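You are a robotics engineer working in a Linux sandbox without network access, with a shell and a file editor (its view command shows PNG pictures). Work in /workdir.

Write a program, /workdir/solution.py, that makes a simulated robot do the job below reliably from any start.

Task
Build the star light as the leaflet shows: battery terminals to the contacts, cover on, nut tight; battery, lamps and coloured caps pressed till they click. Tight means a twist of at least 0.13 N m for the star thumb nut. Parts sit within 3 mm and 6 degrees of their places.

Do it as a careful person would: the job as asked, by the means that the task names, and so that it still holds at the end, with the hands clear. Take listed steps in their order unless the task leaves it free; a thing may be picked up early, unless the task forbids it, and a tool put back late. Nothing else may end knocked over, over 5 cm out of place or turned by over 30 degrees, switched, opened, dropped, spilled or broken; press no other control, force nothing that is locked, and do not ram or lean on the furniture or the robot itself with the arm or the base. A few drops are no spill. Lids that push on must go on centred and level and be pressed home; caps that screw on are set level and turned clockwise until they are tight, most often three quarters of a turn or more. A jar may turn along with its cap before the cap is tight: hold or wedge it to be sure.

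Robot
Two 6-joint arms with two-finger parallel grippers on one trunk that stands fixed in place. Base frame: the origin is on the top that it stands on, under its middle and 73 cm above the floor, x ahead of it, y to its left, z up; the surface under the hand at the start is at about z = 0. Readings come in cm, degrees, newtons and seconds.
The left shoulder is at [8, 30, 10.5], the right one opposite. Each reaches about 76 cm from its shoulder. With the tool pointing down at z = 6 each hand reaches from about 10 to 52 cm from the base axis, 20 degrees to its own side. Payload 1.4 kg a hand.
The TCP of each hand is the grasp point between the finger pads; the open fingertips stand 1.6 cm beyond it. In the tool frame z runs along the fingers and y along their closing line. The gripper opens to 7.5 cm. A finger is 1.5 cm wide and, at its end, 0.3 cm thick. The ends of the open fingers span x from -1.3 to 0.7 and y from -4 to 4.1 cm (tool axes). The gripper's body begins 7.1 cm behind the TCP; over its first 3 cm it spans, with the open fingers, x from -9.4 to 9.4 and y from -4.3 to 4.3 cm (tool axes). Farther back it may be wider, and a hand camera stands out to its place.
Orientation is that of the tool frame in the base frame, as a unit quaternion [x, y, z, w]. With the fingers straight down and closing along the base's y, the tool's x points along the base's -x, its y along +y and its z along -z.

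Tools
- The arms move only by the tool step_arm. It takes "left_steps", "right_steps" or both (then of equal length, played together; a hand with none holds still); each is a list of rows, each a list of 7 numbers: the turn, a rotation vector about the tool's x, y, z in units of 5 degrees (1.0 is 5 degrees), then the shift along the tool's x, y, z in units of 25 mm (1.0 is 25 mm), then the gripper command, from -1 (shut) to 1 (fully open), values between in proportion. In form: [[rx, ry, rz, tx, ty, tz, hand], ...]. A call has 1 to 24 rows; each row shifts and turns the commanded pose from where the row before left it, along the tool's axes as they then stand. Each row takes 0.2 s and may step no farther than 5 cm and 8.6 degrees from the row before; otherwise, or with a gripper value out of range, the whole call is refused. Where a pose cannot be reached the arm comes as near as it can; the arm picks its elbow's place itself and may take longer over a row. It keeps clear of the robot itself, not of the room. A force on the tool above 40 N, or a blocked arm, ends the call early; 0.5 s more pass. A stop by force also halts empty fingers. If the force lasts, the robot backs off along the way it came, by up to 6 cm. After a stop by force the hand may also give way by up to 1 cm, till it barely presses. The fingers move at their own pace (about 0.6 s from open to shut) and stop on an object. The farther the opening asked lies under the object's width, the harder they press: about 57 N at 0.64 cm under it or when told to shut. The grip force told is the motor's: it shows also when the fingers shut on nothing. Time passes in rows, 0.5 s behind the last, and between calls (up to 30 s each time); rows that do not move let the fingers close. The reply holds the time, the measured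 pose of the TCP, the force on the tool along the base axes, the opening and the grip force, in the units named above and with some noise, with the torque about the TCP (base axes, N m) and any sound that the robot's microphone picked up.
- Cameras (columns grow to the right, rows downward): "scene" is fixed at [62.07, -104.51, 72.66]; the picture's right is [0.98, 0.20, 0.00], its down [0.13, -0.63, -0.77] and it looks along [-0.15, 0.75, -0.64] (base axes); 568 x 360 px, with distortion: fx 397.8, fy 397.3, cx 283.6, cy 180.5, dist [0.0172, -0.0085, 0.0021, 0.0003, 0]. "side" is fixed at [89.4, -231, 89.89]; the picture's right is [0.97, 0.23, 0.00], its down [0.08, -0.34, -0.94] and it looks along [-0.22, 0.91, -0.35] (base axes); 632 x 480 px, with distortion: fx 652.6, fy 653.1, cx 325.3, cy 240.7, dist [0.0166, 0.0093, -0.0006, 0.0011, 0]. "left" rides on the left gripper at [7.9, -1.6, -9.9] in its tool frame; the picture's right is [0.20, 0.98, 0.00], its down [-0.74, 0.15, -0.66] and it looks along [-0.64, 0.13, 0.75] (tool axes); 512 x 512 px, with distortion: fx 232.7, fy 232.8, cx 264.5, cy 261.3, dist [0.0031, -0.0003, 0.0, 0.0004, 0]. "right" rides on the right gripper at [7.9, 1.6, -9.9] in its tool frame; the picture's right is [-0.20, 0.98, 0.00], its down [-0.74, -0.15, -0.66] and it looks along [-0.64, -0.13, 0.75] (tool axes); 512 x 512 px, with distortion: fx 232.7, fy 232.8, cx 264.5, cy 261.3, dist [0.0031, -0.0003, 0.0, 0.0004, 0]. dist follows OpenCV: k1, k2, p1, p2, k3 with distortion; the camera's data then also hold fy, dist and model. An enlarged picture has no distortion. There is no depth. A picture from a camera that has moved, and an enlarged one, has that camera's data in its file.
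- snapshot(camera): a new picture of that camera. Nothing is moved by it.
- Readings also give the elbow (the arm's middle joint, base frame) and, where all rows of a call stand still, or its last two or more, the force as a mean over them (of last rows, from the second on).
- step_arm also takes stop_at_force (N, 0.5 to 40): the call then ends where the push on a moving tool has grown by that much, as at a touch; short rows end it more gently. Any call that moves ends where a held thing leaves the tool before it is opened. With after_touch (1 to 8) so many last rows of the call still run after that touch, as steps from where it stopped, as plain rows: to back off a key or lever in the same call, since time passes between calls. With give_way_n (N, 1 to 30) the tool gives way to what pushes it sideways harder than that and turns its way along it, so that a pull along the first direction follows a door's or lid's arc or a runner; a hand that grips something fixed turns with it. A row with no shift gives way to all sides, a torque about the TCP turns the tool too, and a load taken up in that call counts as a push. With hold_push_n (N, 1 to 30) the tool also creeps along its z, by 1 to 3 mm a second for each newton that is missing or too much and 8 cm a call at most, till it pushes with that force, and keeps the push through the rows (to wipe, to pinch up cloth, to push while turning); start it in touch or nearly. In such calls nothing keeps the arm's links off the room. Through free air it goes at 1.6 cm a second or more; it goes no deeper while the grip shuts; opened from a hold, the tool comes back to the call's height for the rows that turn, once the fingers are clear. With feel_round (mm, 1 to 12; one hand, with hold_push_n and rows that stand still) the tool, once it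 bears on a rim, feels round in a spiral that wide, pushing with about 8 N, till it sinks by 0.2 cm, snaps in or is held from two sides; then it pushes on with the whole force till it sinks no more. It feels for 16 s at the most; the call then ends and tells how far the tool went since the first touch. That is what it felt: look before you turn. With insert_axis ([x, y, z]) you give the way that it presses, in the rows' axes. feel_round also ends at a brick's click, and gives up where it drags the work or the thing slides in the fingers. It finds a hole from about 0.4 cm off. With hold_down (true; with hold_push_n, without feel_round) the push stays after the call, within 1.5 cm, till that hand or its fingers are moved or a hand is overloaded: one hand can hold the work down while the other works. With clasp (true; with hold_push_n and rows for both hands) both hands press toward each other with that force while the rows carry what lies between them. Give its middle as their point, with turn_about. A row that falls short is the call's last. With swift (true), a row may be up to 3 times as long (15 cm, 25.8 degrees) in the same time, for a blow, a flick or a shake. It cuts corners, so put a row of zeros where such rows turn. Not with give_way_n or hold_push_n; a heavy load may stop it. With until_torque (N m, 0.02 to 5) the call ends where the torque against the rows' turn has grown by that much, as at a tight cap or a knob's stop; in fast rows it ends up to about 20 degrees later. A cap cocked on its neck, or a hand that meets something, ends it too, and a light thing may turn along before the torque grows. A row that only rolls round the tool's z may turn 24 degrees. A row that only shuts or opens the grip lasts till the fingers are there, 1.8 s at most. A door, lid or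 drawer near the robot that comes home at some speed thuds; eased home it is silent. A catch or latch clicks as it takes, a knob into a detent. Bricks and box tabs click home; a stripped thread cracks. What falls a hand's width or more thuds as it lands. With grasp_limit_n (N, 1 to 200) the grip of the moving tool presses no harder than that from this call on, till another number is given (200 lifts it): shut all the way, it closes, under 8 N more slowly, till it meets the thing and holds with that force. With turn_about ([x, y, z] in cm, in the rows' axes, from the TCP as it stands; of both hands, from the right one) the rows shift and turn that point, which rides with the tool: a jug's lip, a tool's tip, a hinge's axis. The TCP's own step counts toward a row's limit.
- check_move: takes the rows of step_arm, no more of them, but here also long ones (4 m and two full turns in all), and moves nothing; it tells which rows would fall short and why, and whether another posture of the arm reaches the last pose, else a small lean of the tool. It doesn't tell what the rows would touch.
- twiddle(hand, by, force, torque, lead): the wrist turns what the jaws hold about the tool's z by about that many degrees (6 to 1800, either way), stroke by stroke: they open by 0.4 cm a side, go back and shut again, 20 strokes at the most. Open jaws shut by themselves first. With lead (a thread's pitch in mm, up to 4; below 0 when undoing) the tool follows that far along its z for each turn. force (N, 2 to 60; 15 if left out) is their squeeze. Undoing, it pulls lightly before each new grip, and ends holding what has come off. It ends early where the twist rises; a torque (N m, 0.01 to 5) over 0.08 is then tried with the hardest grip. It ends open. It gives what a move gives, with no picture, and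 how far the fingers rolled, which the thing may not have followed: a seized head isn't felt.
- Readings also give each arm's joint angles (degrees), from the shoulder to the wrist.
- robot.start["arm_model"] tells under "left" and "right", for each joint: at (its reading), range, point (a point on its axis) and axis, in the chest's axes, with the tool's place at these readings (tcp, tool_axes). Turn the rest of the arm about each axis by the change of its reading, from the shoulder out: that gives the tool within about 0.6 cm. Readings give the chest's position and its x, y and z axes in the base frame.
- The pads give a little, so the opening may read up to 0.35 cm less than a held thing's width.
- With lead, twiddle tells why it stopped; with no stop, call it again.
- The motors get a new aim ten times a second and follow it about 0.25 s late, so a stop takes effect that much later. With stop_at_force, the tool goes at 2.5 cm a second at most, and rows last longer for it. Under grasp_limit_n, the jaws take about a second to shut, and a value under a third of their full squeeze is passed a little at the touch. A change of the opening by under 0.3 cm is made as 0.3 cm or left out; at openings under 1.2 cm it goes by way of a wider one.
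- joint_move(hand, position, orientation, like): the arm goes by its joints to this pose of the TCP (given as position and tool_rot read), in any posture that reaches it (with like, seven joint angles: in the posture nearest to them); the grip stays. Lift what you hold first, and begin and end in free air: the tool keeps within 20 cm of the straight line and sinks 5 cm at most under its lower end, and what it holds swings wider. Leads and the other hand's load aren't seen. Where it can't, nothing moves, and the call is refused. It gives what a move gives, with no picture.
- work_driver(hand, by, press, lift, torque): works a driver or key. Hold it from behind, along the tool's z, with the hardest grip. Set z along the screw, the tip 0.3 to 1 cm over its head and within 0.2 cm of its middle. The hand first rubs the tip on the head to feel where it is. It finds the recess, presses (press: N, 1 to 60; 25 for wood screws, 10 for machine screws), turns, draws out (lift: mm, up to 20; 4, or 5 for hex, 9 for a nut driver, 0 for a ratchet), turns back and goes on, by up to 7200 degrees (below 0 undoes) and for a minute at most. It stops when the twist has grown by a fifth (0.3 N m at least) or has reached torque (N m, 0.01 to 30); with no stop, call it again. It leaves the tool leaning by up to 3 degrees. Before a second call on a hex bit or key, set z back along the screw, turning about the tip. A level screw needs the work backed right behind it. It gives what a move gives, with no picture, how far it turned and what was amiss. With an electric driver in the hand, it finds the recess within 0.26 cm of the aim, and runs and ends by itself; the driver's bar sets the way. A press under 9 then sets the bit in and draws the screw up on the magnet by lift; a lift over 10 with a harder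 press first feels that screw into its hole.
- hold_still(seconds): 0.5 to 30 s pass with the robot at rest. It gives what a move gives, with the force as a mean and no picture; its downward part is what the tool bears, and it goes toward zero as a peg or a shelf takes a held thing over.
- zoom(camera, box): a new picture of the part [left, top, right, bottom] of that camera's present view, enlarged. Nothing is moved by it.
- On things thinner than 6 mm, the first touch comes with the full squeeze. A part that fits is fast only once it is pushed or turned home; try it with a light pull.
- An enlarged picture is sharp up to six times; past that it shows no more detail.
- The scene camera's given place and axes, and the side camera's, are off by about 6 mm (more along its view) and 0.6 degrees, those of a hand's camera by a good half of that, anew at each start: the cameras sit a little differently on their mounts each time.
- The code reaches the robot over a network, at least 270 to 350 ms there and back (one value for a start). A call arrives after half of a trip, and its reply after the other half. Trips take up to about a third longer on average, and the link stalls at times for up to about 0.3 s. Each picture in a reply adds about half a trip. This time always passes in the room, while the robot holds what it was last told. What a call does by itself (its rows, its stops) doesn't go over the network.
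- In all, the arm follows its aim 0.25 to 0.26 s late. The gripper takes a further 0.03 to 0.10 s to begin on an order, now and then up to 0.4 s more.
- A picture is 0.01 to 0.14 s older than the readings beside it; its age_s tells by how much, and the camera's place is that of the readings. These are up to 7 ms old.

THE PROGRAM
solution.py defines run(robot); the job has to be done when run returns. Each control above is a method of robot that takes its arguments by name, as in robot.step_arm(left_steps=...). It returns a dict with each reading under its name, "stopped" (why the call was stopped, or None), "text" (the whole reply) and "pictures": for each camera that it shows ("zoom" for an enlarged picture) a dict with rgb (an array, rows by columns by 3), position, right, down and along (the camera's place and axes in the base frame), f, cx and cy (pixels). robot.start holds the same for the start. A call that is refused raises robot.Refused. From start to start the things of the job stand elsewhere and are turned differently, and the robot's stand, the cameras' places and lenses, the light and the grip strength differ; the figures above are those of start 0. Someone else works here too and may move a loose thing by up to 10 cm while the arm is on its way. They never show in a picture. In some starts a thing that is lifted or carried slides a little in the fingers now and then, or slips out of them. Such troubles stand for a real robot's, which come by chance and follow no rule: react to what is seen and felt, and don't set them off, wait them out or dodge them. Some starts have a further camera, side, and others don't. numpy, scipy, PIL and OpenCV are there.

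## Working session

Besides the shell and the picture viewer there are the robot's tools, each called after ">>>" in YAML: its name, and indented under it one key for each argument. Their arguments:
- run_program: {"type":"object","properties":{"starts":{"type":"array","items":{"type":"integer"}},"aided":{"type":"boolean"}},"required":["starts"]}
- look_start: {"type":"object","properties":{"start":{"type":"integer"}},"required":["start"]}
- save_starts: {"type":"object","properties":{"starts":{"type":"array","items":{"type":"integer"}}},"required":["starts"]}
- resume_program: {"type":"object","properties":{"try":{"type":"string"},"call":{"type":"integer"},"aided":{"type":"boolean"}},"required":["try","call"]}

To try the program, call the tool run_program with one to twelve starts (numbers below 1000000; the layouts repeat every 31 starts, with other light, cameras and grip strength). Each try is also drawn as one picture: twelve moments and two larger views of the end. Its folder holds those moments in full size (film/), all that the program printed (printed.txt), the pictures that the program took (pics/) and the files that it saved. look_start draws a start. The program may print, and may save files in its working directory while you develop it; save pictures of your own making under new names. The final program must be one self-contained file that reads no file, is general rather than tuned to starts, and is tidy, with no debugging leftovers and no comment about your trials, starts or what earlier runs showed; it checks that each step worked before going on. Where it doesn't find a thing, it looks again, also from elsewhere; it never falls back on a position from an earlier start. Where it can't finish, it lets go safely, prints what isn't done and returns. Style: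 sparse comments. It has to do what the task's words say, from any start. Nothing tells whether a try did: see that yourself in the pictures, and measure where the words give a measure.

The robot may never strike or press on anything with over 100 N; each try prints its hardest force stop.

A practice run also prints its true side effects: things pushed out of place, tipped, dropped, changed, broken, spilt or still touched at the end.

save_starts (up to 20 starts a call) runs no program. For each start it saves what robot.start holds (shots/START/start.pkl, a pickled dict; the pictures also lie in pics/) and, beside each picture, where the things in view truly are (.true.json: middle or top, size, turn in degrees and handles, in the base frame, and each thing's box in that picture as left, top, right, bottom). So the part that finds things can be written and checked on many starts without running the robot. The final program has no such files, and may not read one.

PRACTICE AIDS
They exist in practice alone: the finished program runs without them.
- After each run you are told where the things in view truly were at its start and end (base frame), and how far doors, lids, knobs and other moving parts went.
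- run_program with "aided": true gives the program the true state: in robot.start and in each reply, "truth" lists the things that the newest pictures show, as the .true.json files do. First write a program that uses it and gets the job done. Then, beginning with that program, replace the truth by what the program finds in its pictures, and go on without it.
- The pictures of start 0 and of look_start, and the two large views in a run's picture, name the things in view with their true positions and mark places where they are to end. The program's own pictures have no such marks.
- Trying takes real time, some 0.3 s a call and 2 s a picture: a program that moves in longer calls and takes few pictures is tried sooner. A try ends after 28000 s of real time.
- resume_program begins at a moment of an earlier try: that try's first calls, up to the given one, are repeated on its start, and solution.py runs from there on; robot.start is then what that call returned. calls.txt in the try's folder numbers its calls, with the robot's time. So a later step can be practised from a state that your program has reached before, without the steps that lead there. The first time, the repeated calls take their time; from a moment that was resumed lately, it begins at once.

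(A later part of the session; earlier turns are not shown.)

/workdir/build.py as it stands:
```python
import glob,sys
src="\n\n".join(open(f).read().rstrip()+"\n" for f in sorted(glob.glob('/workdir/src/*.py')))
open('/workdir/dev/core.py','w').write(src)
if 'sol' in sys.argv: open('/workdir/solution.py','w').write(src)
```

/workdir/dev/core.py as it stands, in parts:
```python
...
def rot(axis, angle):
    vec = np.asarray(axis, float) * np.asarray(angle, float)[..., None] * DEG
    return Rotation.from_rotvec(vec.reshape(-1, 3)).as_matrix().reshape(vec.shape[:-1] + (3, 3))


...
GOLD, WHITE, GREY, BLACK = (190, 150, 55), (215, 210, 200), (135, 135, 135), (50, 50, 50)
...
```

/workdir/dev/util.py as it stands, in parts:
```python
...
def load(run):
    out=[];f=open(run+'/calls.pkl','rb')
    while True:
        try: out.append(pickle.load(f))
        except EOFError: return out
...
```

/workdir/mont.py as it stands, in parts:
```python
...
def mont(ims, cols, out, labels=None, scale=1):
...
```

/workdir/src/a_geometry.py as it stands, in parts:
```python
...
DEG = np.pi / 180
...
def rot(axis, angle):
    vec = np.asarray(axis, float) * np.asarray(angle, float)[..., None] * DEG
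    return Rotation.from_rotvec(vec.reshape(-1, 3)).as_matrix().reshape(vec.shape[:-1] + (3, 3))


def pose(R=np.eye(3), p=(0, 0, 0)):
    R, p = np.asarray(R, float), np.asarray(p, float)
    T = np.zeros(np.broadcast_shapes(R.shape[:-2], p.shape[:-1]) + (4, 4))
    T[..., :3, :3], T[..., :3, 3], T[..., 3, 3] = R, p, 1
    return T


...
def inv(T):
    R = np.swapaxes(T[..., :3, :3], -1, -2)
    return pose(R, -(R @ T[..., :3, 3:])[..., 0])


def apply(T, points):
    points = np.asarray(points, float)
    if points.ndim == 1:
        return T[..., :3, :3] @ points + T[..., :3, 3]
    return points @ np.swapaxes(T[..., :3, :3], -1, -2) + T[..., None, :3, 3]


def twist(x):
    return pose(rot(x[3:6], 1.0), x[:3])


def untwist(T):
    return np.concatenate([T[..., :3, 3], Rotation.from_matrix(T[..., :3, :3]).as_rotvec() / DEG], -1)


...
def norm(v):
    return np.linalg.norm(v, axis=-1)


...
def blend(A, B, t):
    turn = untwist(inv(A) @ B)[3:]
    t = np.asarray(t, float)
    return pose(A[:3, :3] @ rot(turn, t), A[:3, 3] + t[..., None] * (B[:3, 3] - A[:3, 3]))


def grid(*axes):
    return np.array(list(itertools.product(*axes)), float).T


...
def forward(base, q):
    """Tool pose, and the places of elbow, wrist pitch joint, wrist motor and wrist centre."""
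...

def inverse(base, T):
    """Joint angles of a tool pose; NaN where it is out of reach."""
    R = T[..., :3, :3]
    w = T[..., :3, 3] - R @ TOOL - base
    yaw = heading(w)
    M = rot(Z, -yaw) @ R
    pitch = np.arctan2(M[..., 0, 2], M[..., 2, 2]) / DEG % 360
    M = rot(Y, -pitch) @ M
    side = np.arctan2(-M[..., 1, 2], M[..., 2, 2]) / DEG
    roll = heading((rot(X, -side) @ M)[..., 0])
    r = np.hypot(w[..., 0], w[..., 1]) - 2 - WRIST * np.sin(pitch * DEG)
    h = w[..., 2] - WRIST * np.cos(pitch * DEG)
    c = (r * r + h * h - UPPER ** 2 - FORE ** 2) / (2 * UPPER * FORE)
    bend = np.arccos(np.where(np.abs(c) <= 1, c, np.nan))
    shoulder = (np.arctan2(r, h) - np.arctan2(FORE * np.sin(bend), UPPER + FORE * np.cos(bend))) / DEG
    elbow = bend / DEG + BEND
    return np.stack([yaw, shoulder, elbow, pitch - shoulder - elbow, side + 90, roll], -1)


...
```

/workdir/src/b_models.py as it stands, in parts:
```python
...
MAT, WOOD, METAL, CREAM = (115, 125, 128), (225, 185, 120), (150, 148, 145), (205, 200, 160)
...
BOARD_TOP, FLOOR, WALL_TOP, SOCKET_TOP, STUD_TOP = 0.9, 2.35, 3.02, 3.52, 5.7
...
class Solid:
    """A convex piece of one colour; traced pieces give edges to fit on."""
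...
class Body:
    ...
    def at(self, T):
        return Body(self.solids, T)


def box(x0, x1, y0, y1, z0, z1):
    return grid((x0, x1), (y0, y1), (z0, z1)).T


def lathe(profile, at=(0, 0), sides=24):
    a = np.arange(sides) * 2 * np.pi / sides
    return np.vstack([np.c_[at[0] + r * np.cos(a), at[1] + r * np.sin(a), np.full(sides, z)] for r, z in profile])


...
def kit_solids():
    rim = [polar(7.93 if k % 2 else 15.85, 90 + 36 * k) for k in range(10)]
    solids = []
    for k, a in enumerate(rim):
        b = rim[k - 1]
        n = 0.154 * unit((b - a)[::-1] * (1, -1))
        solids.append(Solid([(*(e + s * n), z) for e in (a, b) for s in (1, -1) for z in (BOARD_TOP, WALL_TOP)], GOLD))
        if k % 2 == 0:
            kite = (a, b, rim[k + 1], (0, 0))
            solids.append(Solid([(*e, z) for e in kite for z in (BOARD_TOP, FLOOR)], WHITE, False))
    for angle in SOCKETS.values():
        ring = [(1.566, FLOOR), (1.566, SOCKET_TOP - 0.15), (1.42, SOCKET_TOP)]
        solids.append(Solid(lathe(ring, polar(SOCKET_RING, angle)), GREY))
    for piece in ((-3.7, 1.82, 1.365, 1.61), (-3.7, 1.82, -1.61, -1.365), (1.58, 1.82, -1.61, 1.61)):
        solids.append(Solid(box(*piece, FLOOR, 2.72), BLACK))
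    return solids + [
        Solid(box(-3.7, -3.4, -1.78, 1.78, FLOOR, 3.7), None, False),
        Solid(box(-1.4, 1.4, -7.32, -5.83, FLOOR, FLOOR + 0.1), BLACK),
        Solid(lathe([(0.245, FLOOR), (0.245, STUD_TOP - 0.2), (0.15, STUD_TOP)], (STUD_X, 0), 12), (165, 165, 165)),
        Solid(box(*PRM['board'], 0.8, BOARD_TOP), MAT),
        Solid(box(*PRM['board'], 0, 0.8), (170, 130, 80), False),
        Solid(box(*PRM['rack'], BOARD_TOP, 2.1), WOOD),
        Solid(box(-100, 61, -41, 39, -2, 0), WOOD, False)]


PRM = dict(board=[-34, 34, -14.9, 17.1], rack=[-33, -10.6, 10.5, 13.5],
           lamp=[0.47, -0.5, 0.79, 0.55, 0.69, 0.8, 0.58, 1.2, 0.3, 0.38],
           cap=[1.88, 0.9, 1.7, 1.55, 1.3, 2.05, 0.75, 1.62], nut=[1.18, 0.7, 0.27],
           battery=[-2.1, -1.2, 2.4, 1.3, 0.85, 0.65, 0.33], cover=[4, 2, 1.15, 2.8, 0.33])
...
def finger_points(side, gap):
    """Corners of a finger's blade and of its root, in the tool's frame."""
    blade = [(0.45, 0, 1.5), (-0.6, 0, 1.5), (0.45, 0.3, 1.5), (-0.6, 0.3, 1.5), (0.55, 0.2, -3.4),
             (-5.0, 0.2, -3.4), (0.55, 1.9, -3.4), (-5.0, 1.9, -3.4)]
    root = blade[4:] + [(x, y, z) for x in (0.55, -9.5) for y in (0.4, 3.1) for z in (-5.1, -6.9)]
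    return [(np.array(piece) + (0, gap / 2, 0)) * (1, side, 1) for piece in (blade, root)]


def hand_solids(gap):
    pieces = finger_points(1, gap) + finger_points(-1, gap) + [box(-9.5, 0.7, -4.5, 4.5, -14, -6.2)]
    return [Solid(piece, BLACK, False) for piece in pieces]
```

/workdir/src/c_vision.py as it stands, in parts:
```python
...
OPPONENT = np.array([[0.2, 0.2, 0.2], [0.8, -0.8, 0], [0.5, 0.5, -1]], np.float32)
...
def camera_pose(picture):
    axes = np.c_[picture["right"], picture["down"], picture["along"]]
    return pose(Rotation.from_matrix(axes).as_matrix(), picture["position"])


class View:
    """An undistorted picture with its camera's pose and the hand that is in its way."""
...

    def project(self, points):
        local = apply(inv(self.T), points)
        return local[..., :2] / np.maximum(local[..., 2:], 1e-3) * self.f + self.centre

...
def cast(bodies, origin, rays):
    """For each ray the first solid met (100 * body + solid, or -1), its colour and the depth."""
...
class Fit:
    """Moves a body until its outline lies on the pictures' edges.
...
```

View /workdir/view/a.png

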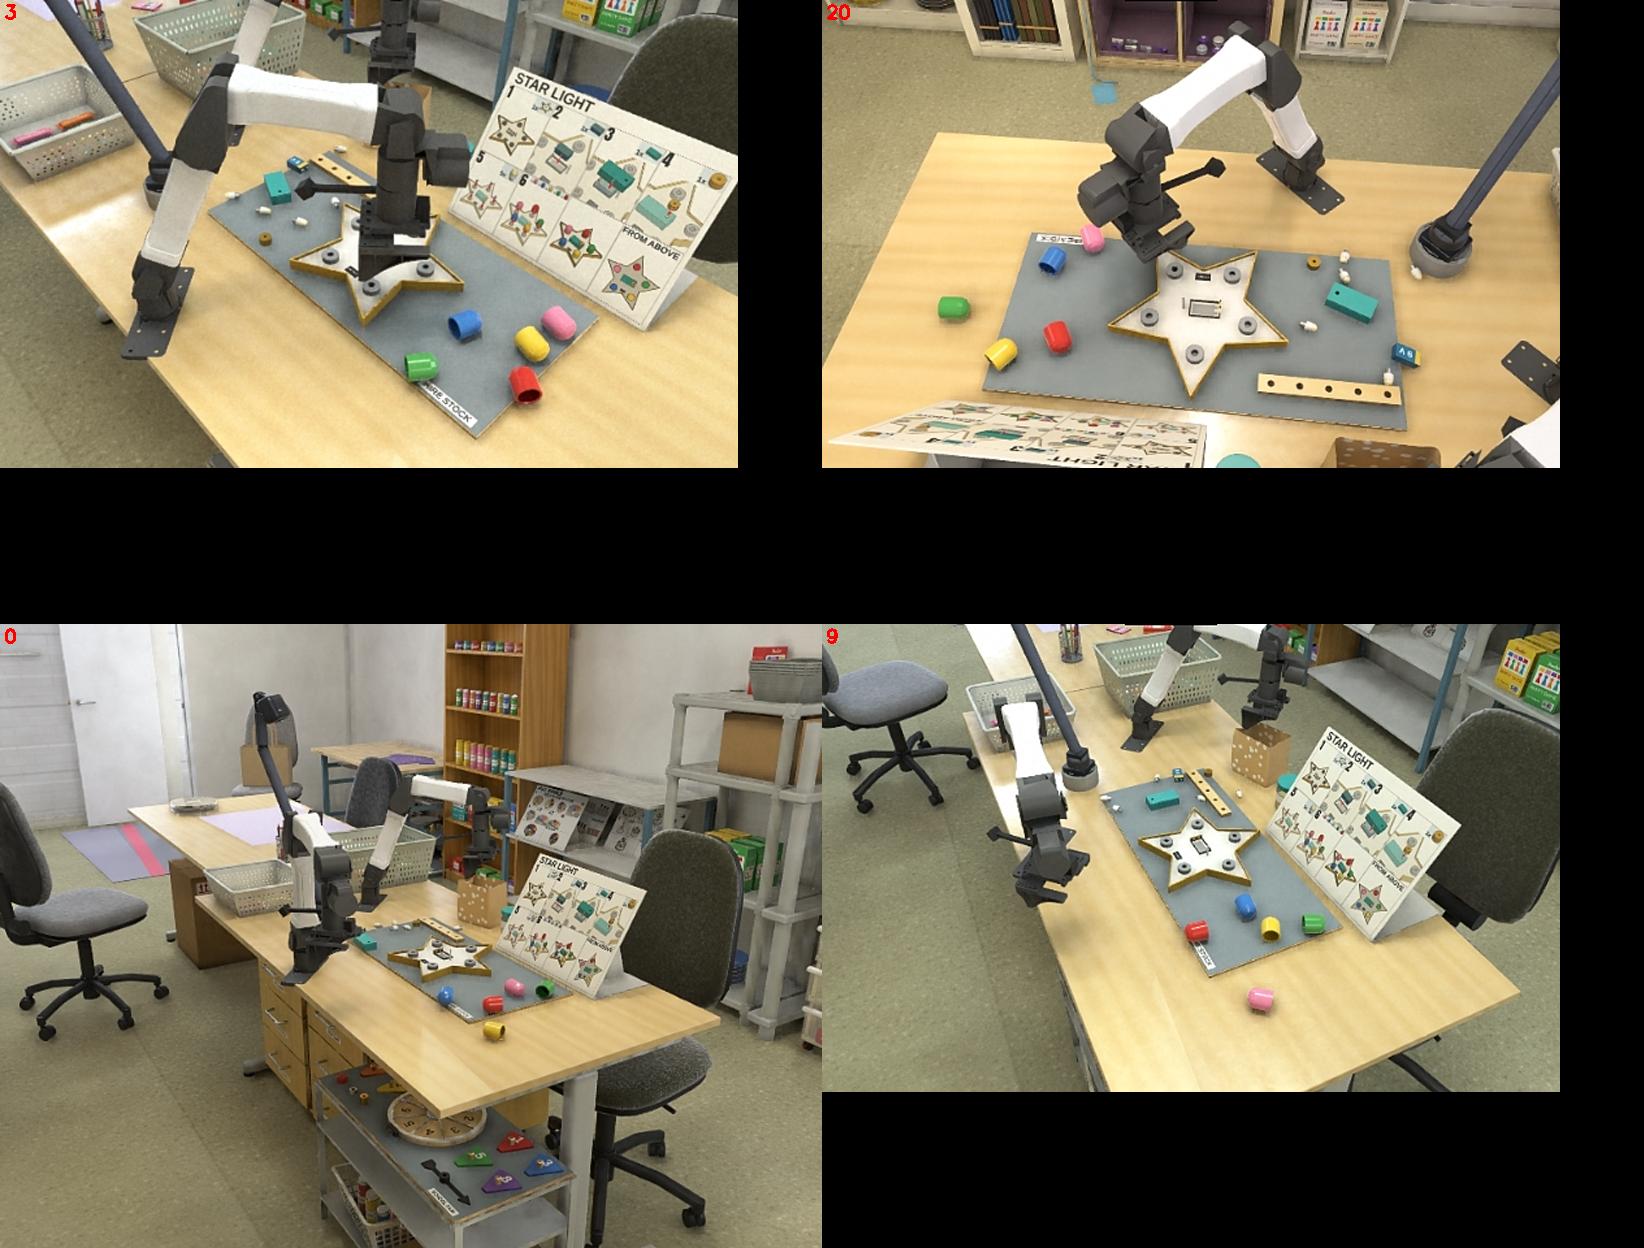

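```bash
cd /workdir && python3 - <<'E'
import re
p='src/b_models.py';s=open(p).read()
s=s.replace("""        Solid(box(*PRM['board'], 0.8, BOARD_TOP), MAT),
        Solid(box(*PRM['board'], 0, 0.8), (170, 130, 80), False),
        Solid(box(*PRM['rack'], BOARD_TOP, 2.1), WOOD),
""","""        Solid(box(-33.5, 33.5, -14.7, 16.85, 0.8, BOARD_TOP), MAT),
        Solid(box(-33.75, 33.75, -14.9, 17.05, 0, 0.8), (170, 130, 80), False),
        Solid(box(-33.4, -10.64, 10.86, 13.5, BOARD_TOP, 2.1), WOOD),
""")
s=s.replace("""PRM = dict(board=[-34, 34, -14.9, 17.1], rack=[-33, -10.6, 10.5, 13.5],
           lamp""","""PRM = dict(lamp""")
s+='''

KIT = Body(kit_solids())
'''
open(p,'w').write(s)
p='src/c_vision.py';s=open(p).read()
s+='''

def find_kit(view):
    """The kit's pose in the base frame and the fit's support, from one picture of the whole table."""
    cell, ticks = 0.8, np.arange(-110, 110, 0.8)
    places = np.c_[grid(ticks + 35, ticks).T, np.full(len(ticks) ** 2, 2.0)]
    pixels = view.project(places).astype(np.float32).reshape(len(ticks), len(ticks), 2)
    top = cv2.remap(cv2.GaussianBlur(view.features, (0, 0), 0.8), pixels[..., 0], pixels[..., 1], cv2.INTER_LINEAR)
    around = np.arange(-48, 49) * cell
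    plan = np.c_[grid(around, around).T, np.full(97 ** 2, -1000.0)]
    colours = np.nan_to_num(cast([KIT], 1002 * Z, plan)[1], nan=60).reshape(97, 97, 3)
    drawing = colours.astype(np.float32) @ OPPONENT.T
    mask = ((np.abs(plan[:, 0]) < 35) & (np.abs(plan[:, 1]) < 17)).astype(np.float32).reshape(97, 97)
    weights = np.float32([2, 0.5, 0.5])
    guesses = []
    for yaw in range(0, 360, 4):
        turn = cv2.getRotationMatrix2D((48, 48), yaw, 1)
        inside = cv2.warpAffine(mask, turn, (97, 97))[..., None]
        pattern = cv2.warpAffine(drawing, turn, (97, 97)) * weights
        pattern = (pattern - (pattern * inside).sum((0, 1)) / inside.sum()) * inside
        match = cv2.matchTemplate(top * weights, pattern.astype(np.float32), cv2.TM_CCORR)
        i, j = np.unravel_index(match.argmax(), match.shape)
        guesses.append((match[i, j], pose(rot(Z, yaw), (ticks[i + 48] + 35, ticks[j + 48], 0))))
    guesses.sort(key=lambda guess: -guess[0])
    fits = [Fit(KIT.at(T), [view], [], [2, 2, 0.3, 0.3, 0.3, 4], reaches=(12, 6, 4, 3), step=3)
            for _, T in guesses[:12]]
    best = max(fits, key=lambda fit: fit.support)
    return best.T, best.support
'''
open(p,'w').write(s)
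E
python3 build.py; cd dev; export OMP_NUM_THREADS=1; cat > t10.py <<'E'
from util import *
for s in list(range(0,34))+[62,1000,1001]:
    try:d=pickle.load(open(f'/workdir/shots/{s}/start.pkl','rb'))
    except: continue
    t=time.time();T,sup=find_kit(View(d['pictures']['scene']));print(s,untwist(T),round(sup,2),round(time.time()-t,1))
E
python3 t10.py
```

```text
0 [ 61.79 -60.23   0.     0.     0.01 -87.86] 0.04 1.2
1 [ 72.61 -49.26   0.02  -0.01   0.02 -46.21] 0.11 1.1
2 [  57.25  -63.62    0.01    0.     -0.   -108.4 ] 0.02 1.1
3 [103.93  16.19  -0.09   0.02  -0.   -75.59] 0.06 1.1
4 [ 76.03 -42.59   0.01   0.    -0.   -44.59] 0.06 1.1
6 [ 81.45 -46.5    0.04   0.01   0.   -44.8 ] 0.05 1.1
7 [  88.39  -39.59   -0.01    0.     -0.   -139.06] 0.04 1.0
8 [ 13.55  13.55   0.04  -0.03  -0.03 135.7 ] 0.12 1.1
9 [  51.66  -68.91   -0.01   -0.     -0.   -120.98] 0.01 1.0
10 [29.3  20.9  -0.01  0.01 -0.02 45.76] 0.07 1.1
11 [ 81.28 -56.78   0.04  -0.05   0.04 -44.32] 0.07 1.1
12 [  82.84  -41.2    -0.03   -0.     -0.01 -138.41] 0.05 1.1
13 [101.47  23.19  -0.05   0.01  -0.01 -66.47] 0.04 1.1
14 [ -3.94 -17.32  -0.01  -0.     0.   109.99] 0.06 1.1
15 [ 81.45 -53.75   0.04  -0.01  -0.   -41.24] 0.06 1.1
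16 [  90.5   -40.68    0.07    0.      0.01 -110.62] 0.03 1.1
17 [  93.41  -37.86    0.01   -0.      0.   -113.3 ] 0.05 1.1
18 [ -1.63 -11.24   0.04  -0.02  -0.01 171.  ] 0.07 1.0
19 [ 8.55 21.72 -0.02 -0.   -0.    1.62] 0.04 1.0
20 [ 91.99 -43.02   0.01   0.01   0.   -39.19] 0.04 1.1
21 [ -11.63  -11.38    0.03    0.02   -0.01 -160.55] 0.05 1.1
22 [12.95 16.15 -0.02 -0.01  0.   22.93] 0.07 1.1
23 [ -11.69  -13.69    0.02    0.01   -0.01 -160.63] 0.05 1.1
24 [  41.4   -58.18    0.02    0.01    0.   -123.11] 0.03 1.1
25 [ 72.34 -47.79   0.06  -0.01   0.01 -44.65] 0.1 1.1
26 [ 96.92 -26.79   0.05  -0.01   0.01 -51.62] 0.06 1.0
27 [ -25.37   31.47    0.03    0.03   -0.01 -167.86] 0.07 1.1
28 [ 78.68 -51.37   0.01   0.    -0.   -44.67] 0.07 1.1
29 [ 97.59 -36.56   0.01  -0.     0.01 -46.26] 0.07 1.0
30 [ 78.68 -42.35  -0.01  -0.    -0.02 -40.96] 0.05 1.1
31 [ 55.32 -65.08  -0.01  -0.     0.   -87.49] 0.03 1.0
32 [ 86.04 -39.25   0.01   0.01   0.   -17.44] 0.04 1.1
33 [  40.87  -53.09    0.01   -0.      0.01 -135.35] 0.07 1.1
62 [ 73.5  -63.1   -0.02  -0.    -0.   -81.44] 0.04 1.1
1000 [ 85.58 -43.41  -0.01   0.    -0.   -47.22] 0.04 1.0
1001 [ 66.17 -56.97   0.01  -0.    -0.01 -82.62] 0.05 1.1
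```

```bash
cd /workdir && python3 - <<'E'
p='src/c_vision.py';s=open(p).read()
i=s.index('def find_kit')
s=s[:i]+'''def find_kit(view):
    """The kit's pose in the base frame and the fit's support, from one picture of the whole table."""
    xs, ys, around = np.arange(-50.0, 130), np.arange(-90.0, 90), np.arange(-42.0, 43)
    pixels = view.project(np.c_[grid(xs, ys).T, np.full(len(xs) * len(ys), 2.0)]).astype(np.float32)
    pixels = pixels.reshape(len(xs), len(ys), 2)
    weights = np.float32([2, 0.5, 0.5])
    top = cv2.remap(cv2.GaussianBlur(view.features * weights, (0, 0), 1), pixels[..., 0], pixels[..., 1],
                    cv2.INTER_LINEAR, borderMode=cv2.BORDER_REPLICATE)
    plan = np.c_[grid(around, around).T, np.full(len(around) ** 2, -1000.0)]
    drawing = np.nan_to_num(cast([KIT], 1002 * Z, plan)[1], nan=60).astype(np.float32) @ OPPONENT.T * weights
    mask = ((np.abs(plan[:, 0]) < 37) & (np.abs(plan[:, 1]) < 19)).astype(np.float32)
    shape, middle, guesses = (len(around),) * 2, len(around) // 2, []
    for yaw in range(0, 360, 4):
        turn = cv2.getRotationMatrix2D((middle, middle), yaw, 1)
        match = cv2.matchTemplate(top, cv2.warpAffine(drawing.reshape(shape + (3,)), turn, shape),
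                                  cv2.TM_CCOEFF_NORMED, mask=cv2.warpAffine(mask.reshape(shape), turn, shape))
        match = np.where(np.abs(match) < 1, match, 0)
        i, j = np.unravel_index(match.argmax(), match.shape)
        guesses.append((match[i, j], pose(rot(Z, yaw), (xs[i + middle], ys[j + middle], 0))))
    guesses.sort(key=lambda guess: -guess[0])
    fits = [Fit(KIT.at(T), [view], [], [2, 2, 0.3, 0.3, 0.3, 4], reaches=(12, 6, 4, 3), step=3)
            for _, T in guesses[:10]]
    best = max(fits, key=lambda fit: fit.support)
    return best.T, best.support
'''
open(p,'w').write(s)
E
python3 build.py; cd dev; export OMP_NUM_THREADS=1; python3 t10.py
```

```text
0 [ 41.86 -19.35   0.03  -0.07   0.09 -45.06] 0.68 1.7
1 [ 42.87 -18.64   0.09   0.02  -0.1  -45.47] 0.62 1.6
2 [ 44.22 -18.28   0.26   0.13   0.01 -44.99] 0.6 1.7
3 [ -6.31 -48.3   -0.     0.    -0.   135.5 ] 0.16 1.5
4 [ 40.95 -17.1    0.27   0.01   0.14 -45.6 ] 0.53 1.6
6 [ 41.93 -17.87   0.26  -0.     0.15 -44.74] 0.53 1.6
7 [-6.71 42.35 -0.03 -0.   -0.   57.63] 0.04 1.6
8 [ 43.15 -18.65   0.15  -0.    -0.12 -44.84] 0.6 1.7
9 [ 41.28 -16.68   0.32   0.27   0.07 -45.12] 0.59 1.5
10 [ 41.92 -17.71   0.13   0.02  -0.01 -44.42] 0.56 1.5
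11 [ 42.08 -18.21   0.12   0.05   0.07 -45.08] 0.6 1.6
12 [  -8.51  -16.97    0.03    0.04    0.   -152.34] 0.04 1.6
13 [19.6  36.91  0.03  0.    0.    0.68] 0.05 1.5
14 [ 43.46 -18.74   0.11  -0.11  -0.07 -44.63] 0.67 1.5
15 [ 43.82 -18.76   0.18   0.12  -0.12 -44.57] 0.65 1.5
16 [ 44.84 -17.73   0.01   0.01   0.04 134.87] 0.28 1.5
17 [ 36.76 -24.6    0.23   0.09  -0.05 -45.27] 0.66 1.5
18 [ 40.34 -18.67   0.07   0.01  -0.04 -45.33] 0.52 1.5
19 [ 42.96 -18.97   0.28  -0.12   0.01 -45.4 ] 0.54 1.5
20 [ 42.72 -17.38   0.19   0.06  -0.07 -44.55] 0.57 1.6
21 [22.42 38.94  0.06  0.03  0.01  2.56] 0.06 1.5
22 [ 42.25 -18.26   0.15   0.07   0.02 -44.64] 0.64 1.5
23 [ 29.24  28.31   0.13  -0.02   0.02 -15.42] 0.04 1.5
24 [ 22.05  22.21   0.    -0.01   0.02 -68.62] 0.08 1.5
25 [ 42.   -17.67   0.06   0.06  -0.05 -45.16] 0.63 1.5
26 [ 43.26 -19.04   0.05   0.07   0.01 -44.73] 0.64 1.5
27 [ 38.08 -20.79   0.34   0.24   0.13 -45.28] 0.7 1.5
28 [ 39.24 -21.32   0.27  -0.06   0.06 -44.49] 0.54 1.5
29 [ 41.86 -17.26   0.26  -0.    -0.02 -45.67] 0.52 1.5
30 [ 42.56 -17.99   0.34  -0.     0.12 -45.26] 0.57 1.5
31 [ 42.7  -17.75   0.47   0.32   0.04 -44.86] 0.53 1.5
32 [ 40.97 -18.26   0.14   0.01   0.12 -44.8 ] 0.53 1.5
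33 [ 18.63  48.71   0.08   0.     0.01 -92.29] 0.05 1.6
62 [ 42.18 -17.35   0.24   0.2    0.07 -45.21] 0.68 1.6
1000 [ 41.6  -18.05   0.18   0.09  -0.   -44.84] 0.6 1.6
1001 [ 42.46 -18.42   0.29   0.17   0.   -44.62] 0.69 1.6
```

```bash
cd /workdir
cat > src/d_space.py <<'E'
# -------------------------------------------------------------- free space

CELL, CORNER, CELLS = 0.2, np.array([-70.0, -70.0]), np.array([700, 600])
# Room kept free behind the board for the leaflet and the things that stand beside it.
KEEP_OUT = Body([Solid(np.vstack([box(-5, 45, 19.5, 50, 0, 0.1), box(-5, 45, 29.5, 50, 32, 32.1)]), None, False),
                 Solid(box(-37, -16, 24, 50, 0, 15.5), None, False),
                 Solid(box(-16, -5, 24.5, 50, 0, 9.5), None, False)])
# The robot's mast and the arms' feet, in the base frame.
STAND = Body([Solid(lathe([(4.7, 0), (4.7, 3.6)]), GREY, False),
              Solid(np.vstack([lathe([(3.3, 0), (3.3, 9)]), lathe([(2.5, 45)], (-10, 0))]), BLACK, False)]
             + [Solid(piece + (6, y, 0), BLACK, False) for y in (30, -30)
                for piece in (box(-4, 4, -10.2, 10.2, 0, 1), lathe([(5, 0), (5, 16)]))])


def stamp(heights, body):
    back = inv(body.T)
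    for solid in body.solids:
        corners = (apply(body.T, solid.points)[:, :2] - CORNER) / CELL
        low, high = (np.clip(c, 0, CELLS).astype(int) for c in (corners.min(0), corners.max(0) + 2))
        xs, ys = ((np.arange(low[k], high[k]) * CELL + CORNER[k]).astype(np.float32) for k in (0, 1))
        top, bottom = (np.full((len(xs), len(ys)), v, np.float32) for v in (np.inf, -np.inf))
        for a, b, c, d in (solid.planes @ back).astype(np.float32):
            level = -(a * xs[:, None] + b * ys + d) / (c if abs(c) > 1e-4 else 1e-4)
            top, bottom = (top, np.maximum(bottom, level)) if c < -1e-4 else (np.minimum(top, level), bottom)
        patch = heights[low[0]:high[0], low[1]:high[1]]
        patch[:] = np.where(top >= bottom, np.maximum(patch, top), patch)
    return heights


def lookup(heights, points):
    cells = np.rint((np.nan_to_num(points[..., :2]) - CORNER) / CELL).astype(int)
    return heights[np.clip(cells[..., 0], 0, CELLS[0] - 1), np.clip(cells[..., 1], 0, CELLS[1] - 1)]


def skin(points, spacing):
    """Points spread over the convex hull of some corners, the corners among them."""
    corners = np.asarray(points, float)
    cloud = [corners]
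    for a, b, c in corners[ConvexHull(corners).simplices]:
        n = int(max(norm(b - a), norm(c - a), norm(c - b)) / spacing * 2) + 1
        u, v = grid(range(n + 1), range(n + 1)) / n
        cloud.append((a + u[:, None] * (b - a) + v[:, None] * (c - a))[u + v <= 1.001])
    cloud = np.vstack(cloud)
    first = np.unique(np.rint(cloud / spacing), axis=0, return_index=True)[1]
    return np.vstack([corners, cloud[first[first >= len(corners)]]])


BLADE, ROOT = (skin(piece, spacing) for piece, spacing in zip(finger_points(1, 0), (0.45, 1.4)))
HOUSING = np.vstack([skin(piece, 1.8) for piece in (
    box(-9.5, 0.7, -4.4, 4.4, -9, -6.9), lathe([(3.4, -18), (3.4, -9)], (-4.4, 0), 8),
    box(6.5, 9.4, 0.1, 3.2, -11.5, -8.4), [*box(7, 8, 1, 2, -11, -10), *box(-2, -1, 0.5, 1.5, -16, -14)])])


def both_fingers(points, gap):
    points = points + (0, gap / 2, 0)
    return np.vstack([points, points * (1, -1, 1)])


class Space:
    """A height map of all that stands on the table; the hand has to stay above it."""

    def __init__(self, ground, bodies):
        self.heights, self.layers = ground.copy(), {}
        for body in bodies:
            stamp(self.heights, body)

    def room(self, points, margin):
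        """The least height of each set of points over what lies within the margin of them."""
        size = 2 * int(round(margin / CELL)) + 1
        if size not in self.layers:
            shape = cv2.MORPH_ELLIPSE if size < 20 else cv2.MORPH_RECT
            self.layers[size] = cv2.dilate(self.heights, cv2.getStructuringElement(shape, (size, size)))
        return (points[..., 2] - lookup(self.layers[size], points)).min(-1)

    def hand_room(self, T, gaps, margin):
        rooms = [self.room(apply(T, HOUSING), margin + 0.8) - 0.25]
        for gap in gaps:
            rooms.append(self.room(apply(T, both_fingers(BLADE, gap)), margin))
            rooms.append(self.room(apply(T, both_fingers(ROOT, gap)), margin + 0.6) - 0.2)
        return np.min(rooms, 0)

    def link_room(self, joints):
        share = np.linspace(0, 1, 6)[:, None]
        forearm = joints[..., :1, :] * (1 - share) + joints[..., 1:2, :] * share
        return self.room(np.concatenate([forearm, joints[..., 2:, :]], -2), 4.4) - 4.5
E
cat > src/e_arm.py <<'E'
# --------------------------------------------------------------------- arm

FULL_OPEN = 7.5


class Arm:
    """One arm. Its poses and joint angles are the true ones, in the kit's frame, as far as calibrated."""

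    def __init__(self, robot, side):
        self.robot, self.side, self.reply = robot, side, robot.start
        self.base = np.array([6, 30 if side == "left" else -30, 10.5])
        self.told_mount = inv(self.told) @ camera_pose(robot.start["pictures"][side])
        self.kit, self.mount, self.offsets = np.eye(4), self.told_mount, np.zeros(6)
        self.opening, self.heard = self.width, ""

    def reading(self, name):
        return np.array(self.reply[f"{self.side}_{name}"], float)

    @property
    def told(self):
        return pose(Rotation.from_quat(self.reading("tool_rot")).as_matrix(), self.reading("position"))

    @property
    def width(self):
        return float(self.reading("grip_width"))

    @property
    def q(self):
        return self.told_joints(self.told) + self.offsets

    @property
    def T(self):
        return self.tool(self.q)

    def told_joints(self, T):
        return inverse(self.base, T, stretch=True)

    def tool(self, q):
        return inv(self.kit) @ forward(self.base, q)[0]

    def links(self, q):
        return apply(inv(self.kit), forward(self.base, q)[1])

    def joints(self, T):
        return inverse(self.base, self.kit @ T)

    def leeway(self, q):
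        return leeway(q - self.offsets)

    def line(self, A, B):
        return self.joints(blend(A, B, np.linspace(0, 1, int(norm(B[:3, 3] - A[:3, 3]) / 0.5) + 3)))

    def call(self, control, **arguments):
        self.reply = getattr(self.robot, control)(**arguments)
        self.heard += " ".join(str(value) for key, value in self.reply.items() if "sound" in key or "heard" in key)
        return self.reply.get("stopped")

    def send(self, steps, **options):
        """Plays steps (shift and turn in the tool's axes); returns why they were stopped, if they were."""
        grip = float(np.clip(2 * self.opening / FULL_OPEN - 1, -1, 1))
        rows = [[*map(float, np.r_[step[3:] / 5, step[:3] / 2.5]), grip] for step in np.asarray(steps, float)]
        for first in range(0, len(rows), 24):
            if stopped := self.call("step_arm", **{f"{self.side}_steps": rows[first:first + 24]}, **options):
                return stopped
        return None

    def follow(self, path, speed=4.4, **options):
        """Follows a path of joint angles from where the arm is, easing in and out; speed in cm a row."""
        path = np.vstack([self.q, path])
        poses = forward(self.base, path - self.offsets)[0]
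        steps = untwist(inv(poses[:-1]) @ poses[1:])
        time = np.r_[0, np.cumsum(np.maximum(norm(steps[:, :3]) / speed, norm(steps[:, 3:]) / 7.8) + 1e-6)]
        n = int(np.ceil(time[-1] + min(time[-1], 1.7)))
        pace = np.minimum(np.minimum(np.arange(1, n + 1), np.arange(n, 0, -1)) / 2.5, 1)
        marks = np.r_[0, np.cumsum(pace)] / pace.sum() * time[-1]
        poses = forward(self.base, np.array([np.interp(marks, time, a) for a in path.T]).T - self.offsets)[0]
        return self.send(untwist(inv(poses[:-1]) @ poses[1:]), **options)

    def go(self, T, speed=2.0, **options):
        path = self.line(self.T, T)
        if np.isnan(path[-1]).any():
            return "out of reach"
        return self.follow(path[~np.isnan(path).any(1)], speed, **options)

    def settle(self, T, within=0.05, tries=3):
        """Takes out what the soft joints leave of the way to a pose."""
        for _ in range(tries):
            error = untwist(inv(self.T) @ T)
            if norm(error[:3]) < within and norm(error[3:]) < 12 * within or self.go(T):
                break

    def set_opening(self, opening, **options):
        self.opening = opening
        return self.send(np.zeros((1, 6)), **options)

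    def view(self, picture):
        view = View(picture)
        view.told = self.told_joints(view.T @ inv(self.told_mount))
        view.tool = self.tool(view.told + self.offsets)
        view.T, view.hand = view.tool @ self.mount, [Body(hand_solids(self.width), view.tool)]
        return view

    def snapshot(self):
        return self.view(self.robot.snapshot(camera=self.side)["pictures"][self.side])

    def zoom(self, point, span):
        """An enlarged picture of about `span` cm round a point."""
        whole = self.robot.start["pictures"][self.side]
        local = apply(inv(self.T @ self.mount), point)
        size, depth = np.array(whole["rgb"].shape[1::-1]), max(local[2], 1.0)
        half = np.clip(whole["f"] * span / depth / 2, size.min() / 12, size.min() / 2)
        middle = np.clip(local[:2] / depth * whole["f"] + (whole["cx"], whole["cy"]), half, size - half)
        corners = [int(c) for c in np.r_[middle - half, middle - half] + np.array([0, 0, 2, 2]) * int(half)]
        return self.view(self.robot.zoom(camera=self.side, box=corners)["pictures"]["zoom"])


class Calibration:
    """Finds the joints' offsets, the camera's mount and the kit's pose from pictures of the kit."""

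    SPREAD = np.r_[[1.5, 1, 1.5, 2.5, 2.5, 2], [0.4] * 3, [0.4] * 3, 3, 3, 0.4, 0.08, 0.08, 3]
    NOISE = np.array([0.06] * 3 + [0.15] * 3)

    def __init__(self, arm, kit):
        self.arm, self.first, self.sights, self.x = arm, kit, [], np.zeros(18)
        arm.kit = kit

    def add(self, view, others=()):
        """Learns from a picture if it shows enough of the kit, and corrects that picture's pose."""
        if len(self.sights) < 3:
            sigma, reaches = [1, 1, 1, 3, 3, 3], (60, 40, 24, 12, 6, 4, 3)
        else:
            sigma, reaches = [0.25] * 3 + [0.5] * 3, (12, 6, 4, 3)
        fit = Fit(KIT, [view], list(others), sigma, view.T, reaches)
        if fit.support < 0.45 or fit.count < 120:
            return False
        cover = np.linalg.inv(fit.information + 1e-3 * np.eye(6)) + np.diag(self.NOISE ** 2)
        self.sights.append((view.told, inv(fit.T) @ view.T, np.linalg.cholesky(np.linalg.inv(cover))))
        self.x = least_squares(self.errors, self.x, loss="soft_l1", f_scale=2).x
        self.arm.offsets, self.arm.mount, self.arm.kit = self.unpack(self.x)
        view.move(inv(fit.T))
        return True

    def unpack(self, x):
        return x[:6], self.arm.told_mount @ twist(x[6:12]), self.first @ twist(x[12:])

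    def errors(self, x):
        offsets, mount, kit = self.unpack(x)
        told, seen, weights = (np.array(column) for column in zip(*self.sights))
        errors = untwist(inv(forward(self.arm.base, told + offsets)[0] @ mount) @ kit @ seen)
        return np.r_[np.einsum("ni,nij->nj", errors, weights).ravel(), x / self.SPREAD]
E
python3 - <<'E'
p='/workdir/src/a_geometry.py';s=open(p).read()
s=s.replace('''def inverse(base, T):
    """Joint angles of a tool pose; NaN where it is out of reach."""''','''def inverse(base, T, stretch=False):
    """Joint angles of a tool pose; out of reach they are NaN, or with `stretch` the nearest."""''')
s=s.replace("np.arccos(np.where(np.abs(c) <= 1, c, np.nan))","np.arccos(np.clip(c, -1, 1) if stretch else np.where(np.abs(c) <= 1, c, np.nan))")
s=s.replace('''def untwist(T):
    return np.concatenate([T[..., :3, 3], Rotation.from_matrix(T[..., :3, :3]).as_rotvec() / DEG], -1)''','''def untwist(T):
    turn = Rotation.from_matrix(T[..., :3, :3].reshape(-1, 3, 3)).as_rotvec() / DEG
    return np.concatenate([T[..., :3, 3], turn.reshape(T.shape[:-2] + (3,))], -1)''')
s=s.replace('''    vec = np.asarray(axis, float) * np.asarray(angle, float)[..., None] * DEG
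    return Rotation.from_rotvec(vec.reshape(-1, 3)).as_matrix().reshape(vec.shape[:-1] + (3, 3))''','''    vec = np.asarray(axis, float) * np.asarray(angle, float)[..., None] * DEG
    size, K = np.linalg.norm(vec, axis=-1)[..., None, None], np.cross(np.eye(3), vec[..., None, :])
    return np.eye(3) + np.sinc(size / np.pi) * K + 0.5 * np.sinc(size / (2 * np.pi)) ** 2 * (K @ K)''')
open(p,'w').write(s)
p='/workdir/src/c_vision.py';s=open(p).read()
s=s.replace('''    def project(self, points):''','''    def move(self, T):
        self.T, self.hand = T @ self.T, [body.at(T @ body.T) for body in self.hand]

    def project(self, points):''')
open(p,'w').write(s)
E
python3 build.py; cd dev; export OMP_NUM_THREADS=1; cat > t11.py <<'E'
import time;t0=time.time()
from util import *
print('import',time.time()-t0,len(BLADE),len(ROOT),len(HOUSING))
v=np.random.randn(3)*40;print(np.abs(rot(v,1.)-Rotation.from_rotvec(v*DEG).as_matrix()).max())
t0=time.time();K=pose(rot(Z,-45),[42.3,-18.6,0])
g=np.zeros(CELLS,np.float32)
for b in (KIT,KEEP_OUT,STAND.at(inv(K))): stamp(g,b)
print(time.time()-t0)
cv2.imwrite('/workdir/view/a.png',cv2.resize(cv2.applyColorMap(np.clip(np.sqrt(g)*45,0,255).astype(np.uint8).T[::-1].copy(),cv2.COLORMAP_TURBO),None,fx=1.5,fy=1.5))
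# overlay keep-out and stand on scene pictures
ims=[]
for s in (0,9,20,8,4,17,27,14,19):
    d=pickle.load(open(f'/workdir/shots/{s}/start.pkl','rb'));v=View(d['pictures']['scene']);K,_=find_kit(v);im=v.rgb[:,:,::-1].copy()
    K0=pose(rot(Z,-45),min([[42.3,-18.6,0],[38.4,-22.2,0],[34.9,-25.7,0]],key=lambda p:norm(K[:3,3]-p)))
    for b,c in ((KEEP_OUT.at(K),(0,0,255)),(STAND.at(K@inv(K0)),(255,0,0))):
        for so in b.solids:
            P=v.project(apply(b.T,so.points))
            for i,j in so.ends: cv2.line(im,tuple(np.rint(P[i]*16).astype(int)),tuple(np.rint(P[j]*16).astype(int)),c,1,cv2.LINE_AA,4) if len(so.points)<20 or abs(so.points[i,2]-so.points[j,2])<.1 else 0
    ims.append(im)
mont(ims,3,'/workdir/view/b.png')
E
python3 t11.py
```

```text
import 0.42212581634521484 311 74 189
2.220446049250313e-16
0.011448144912719727
```

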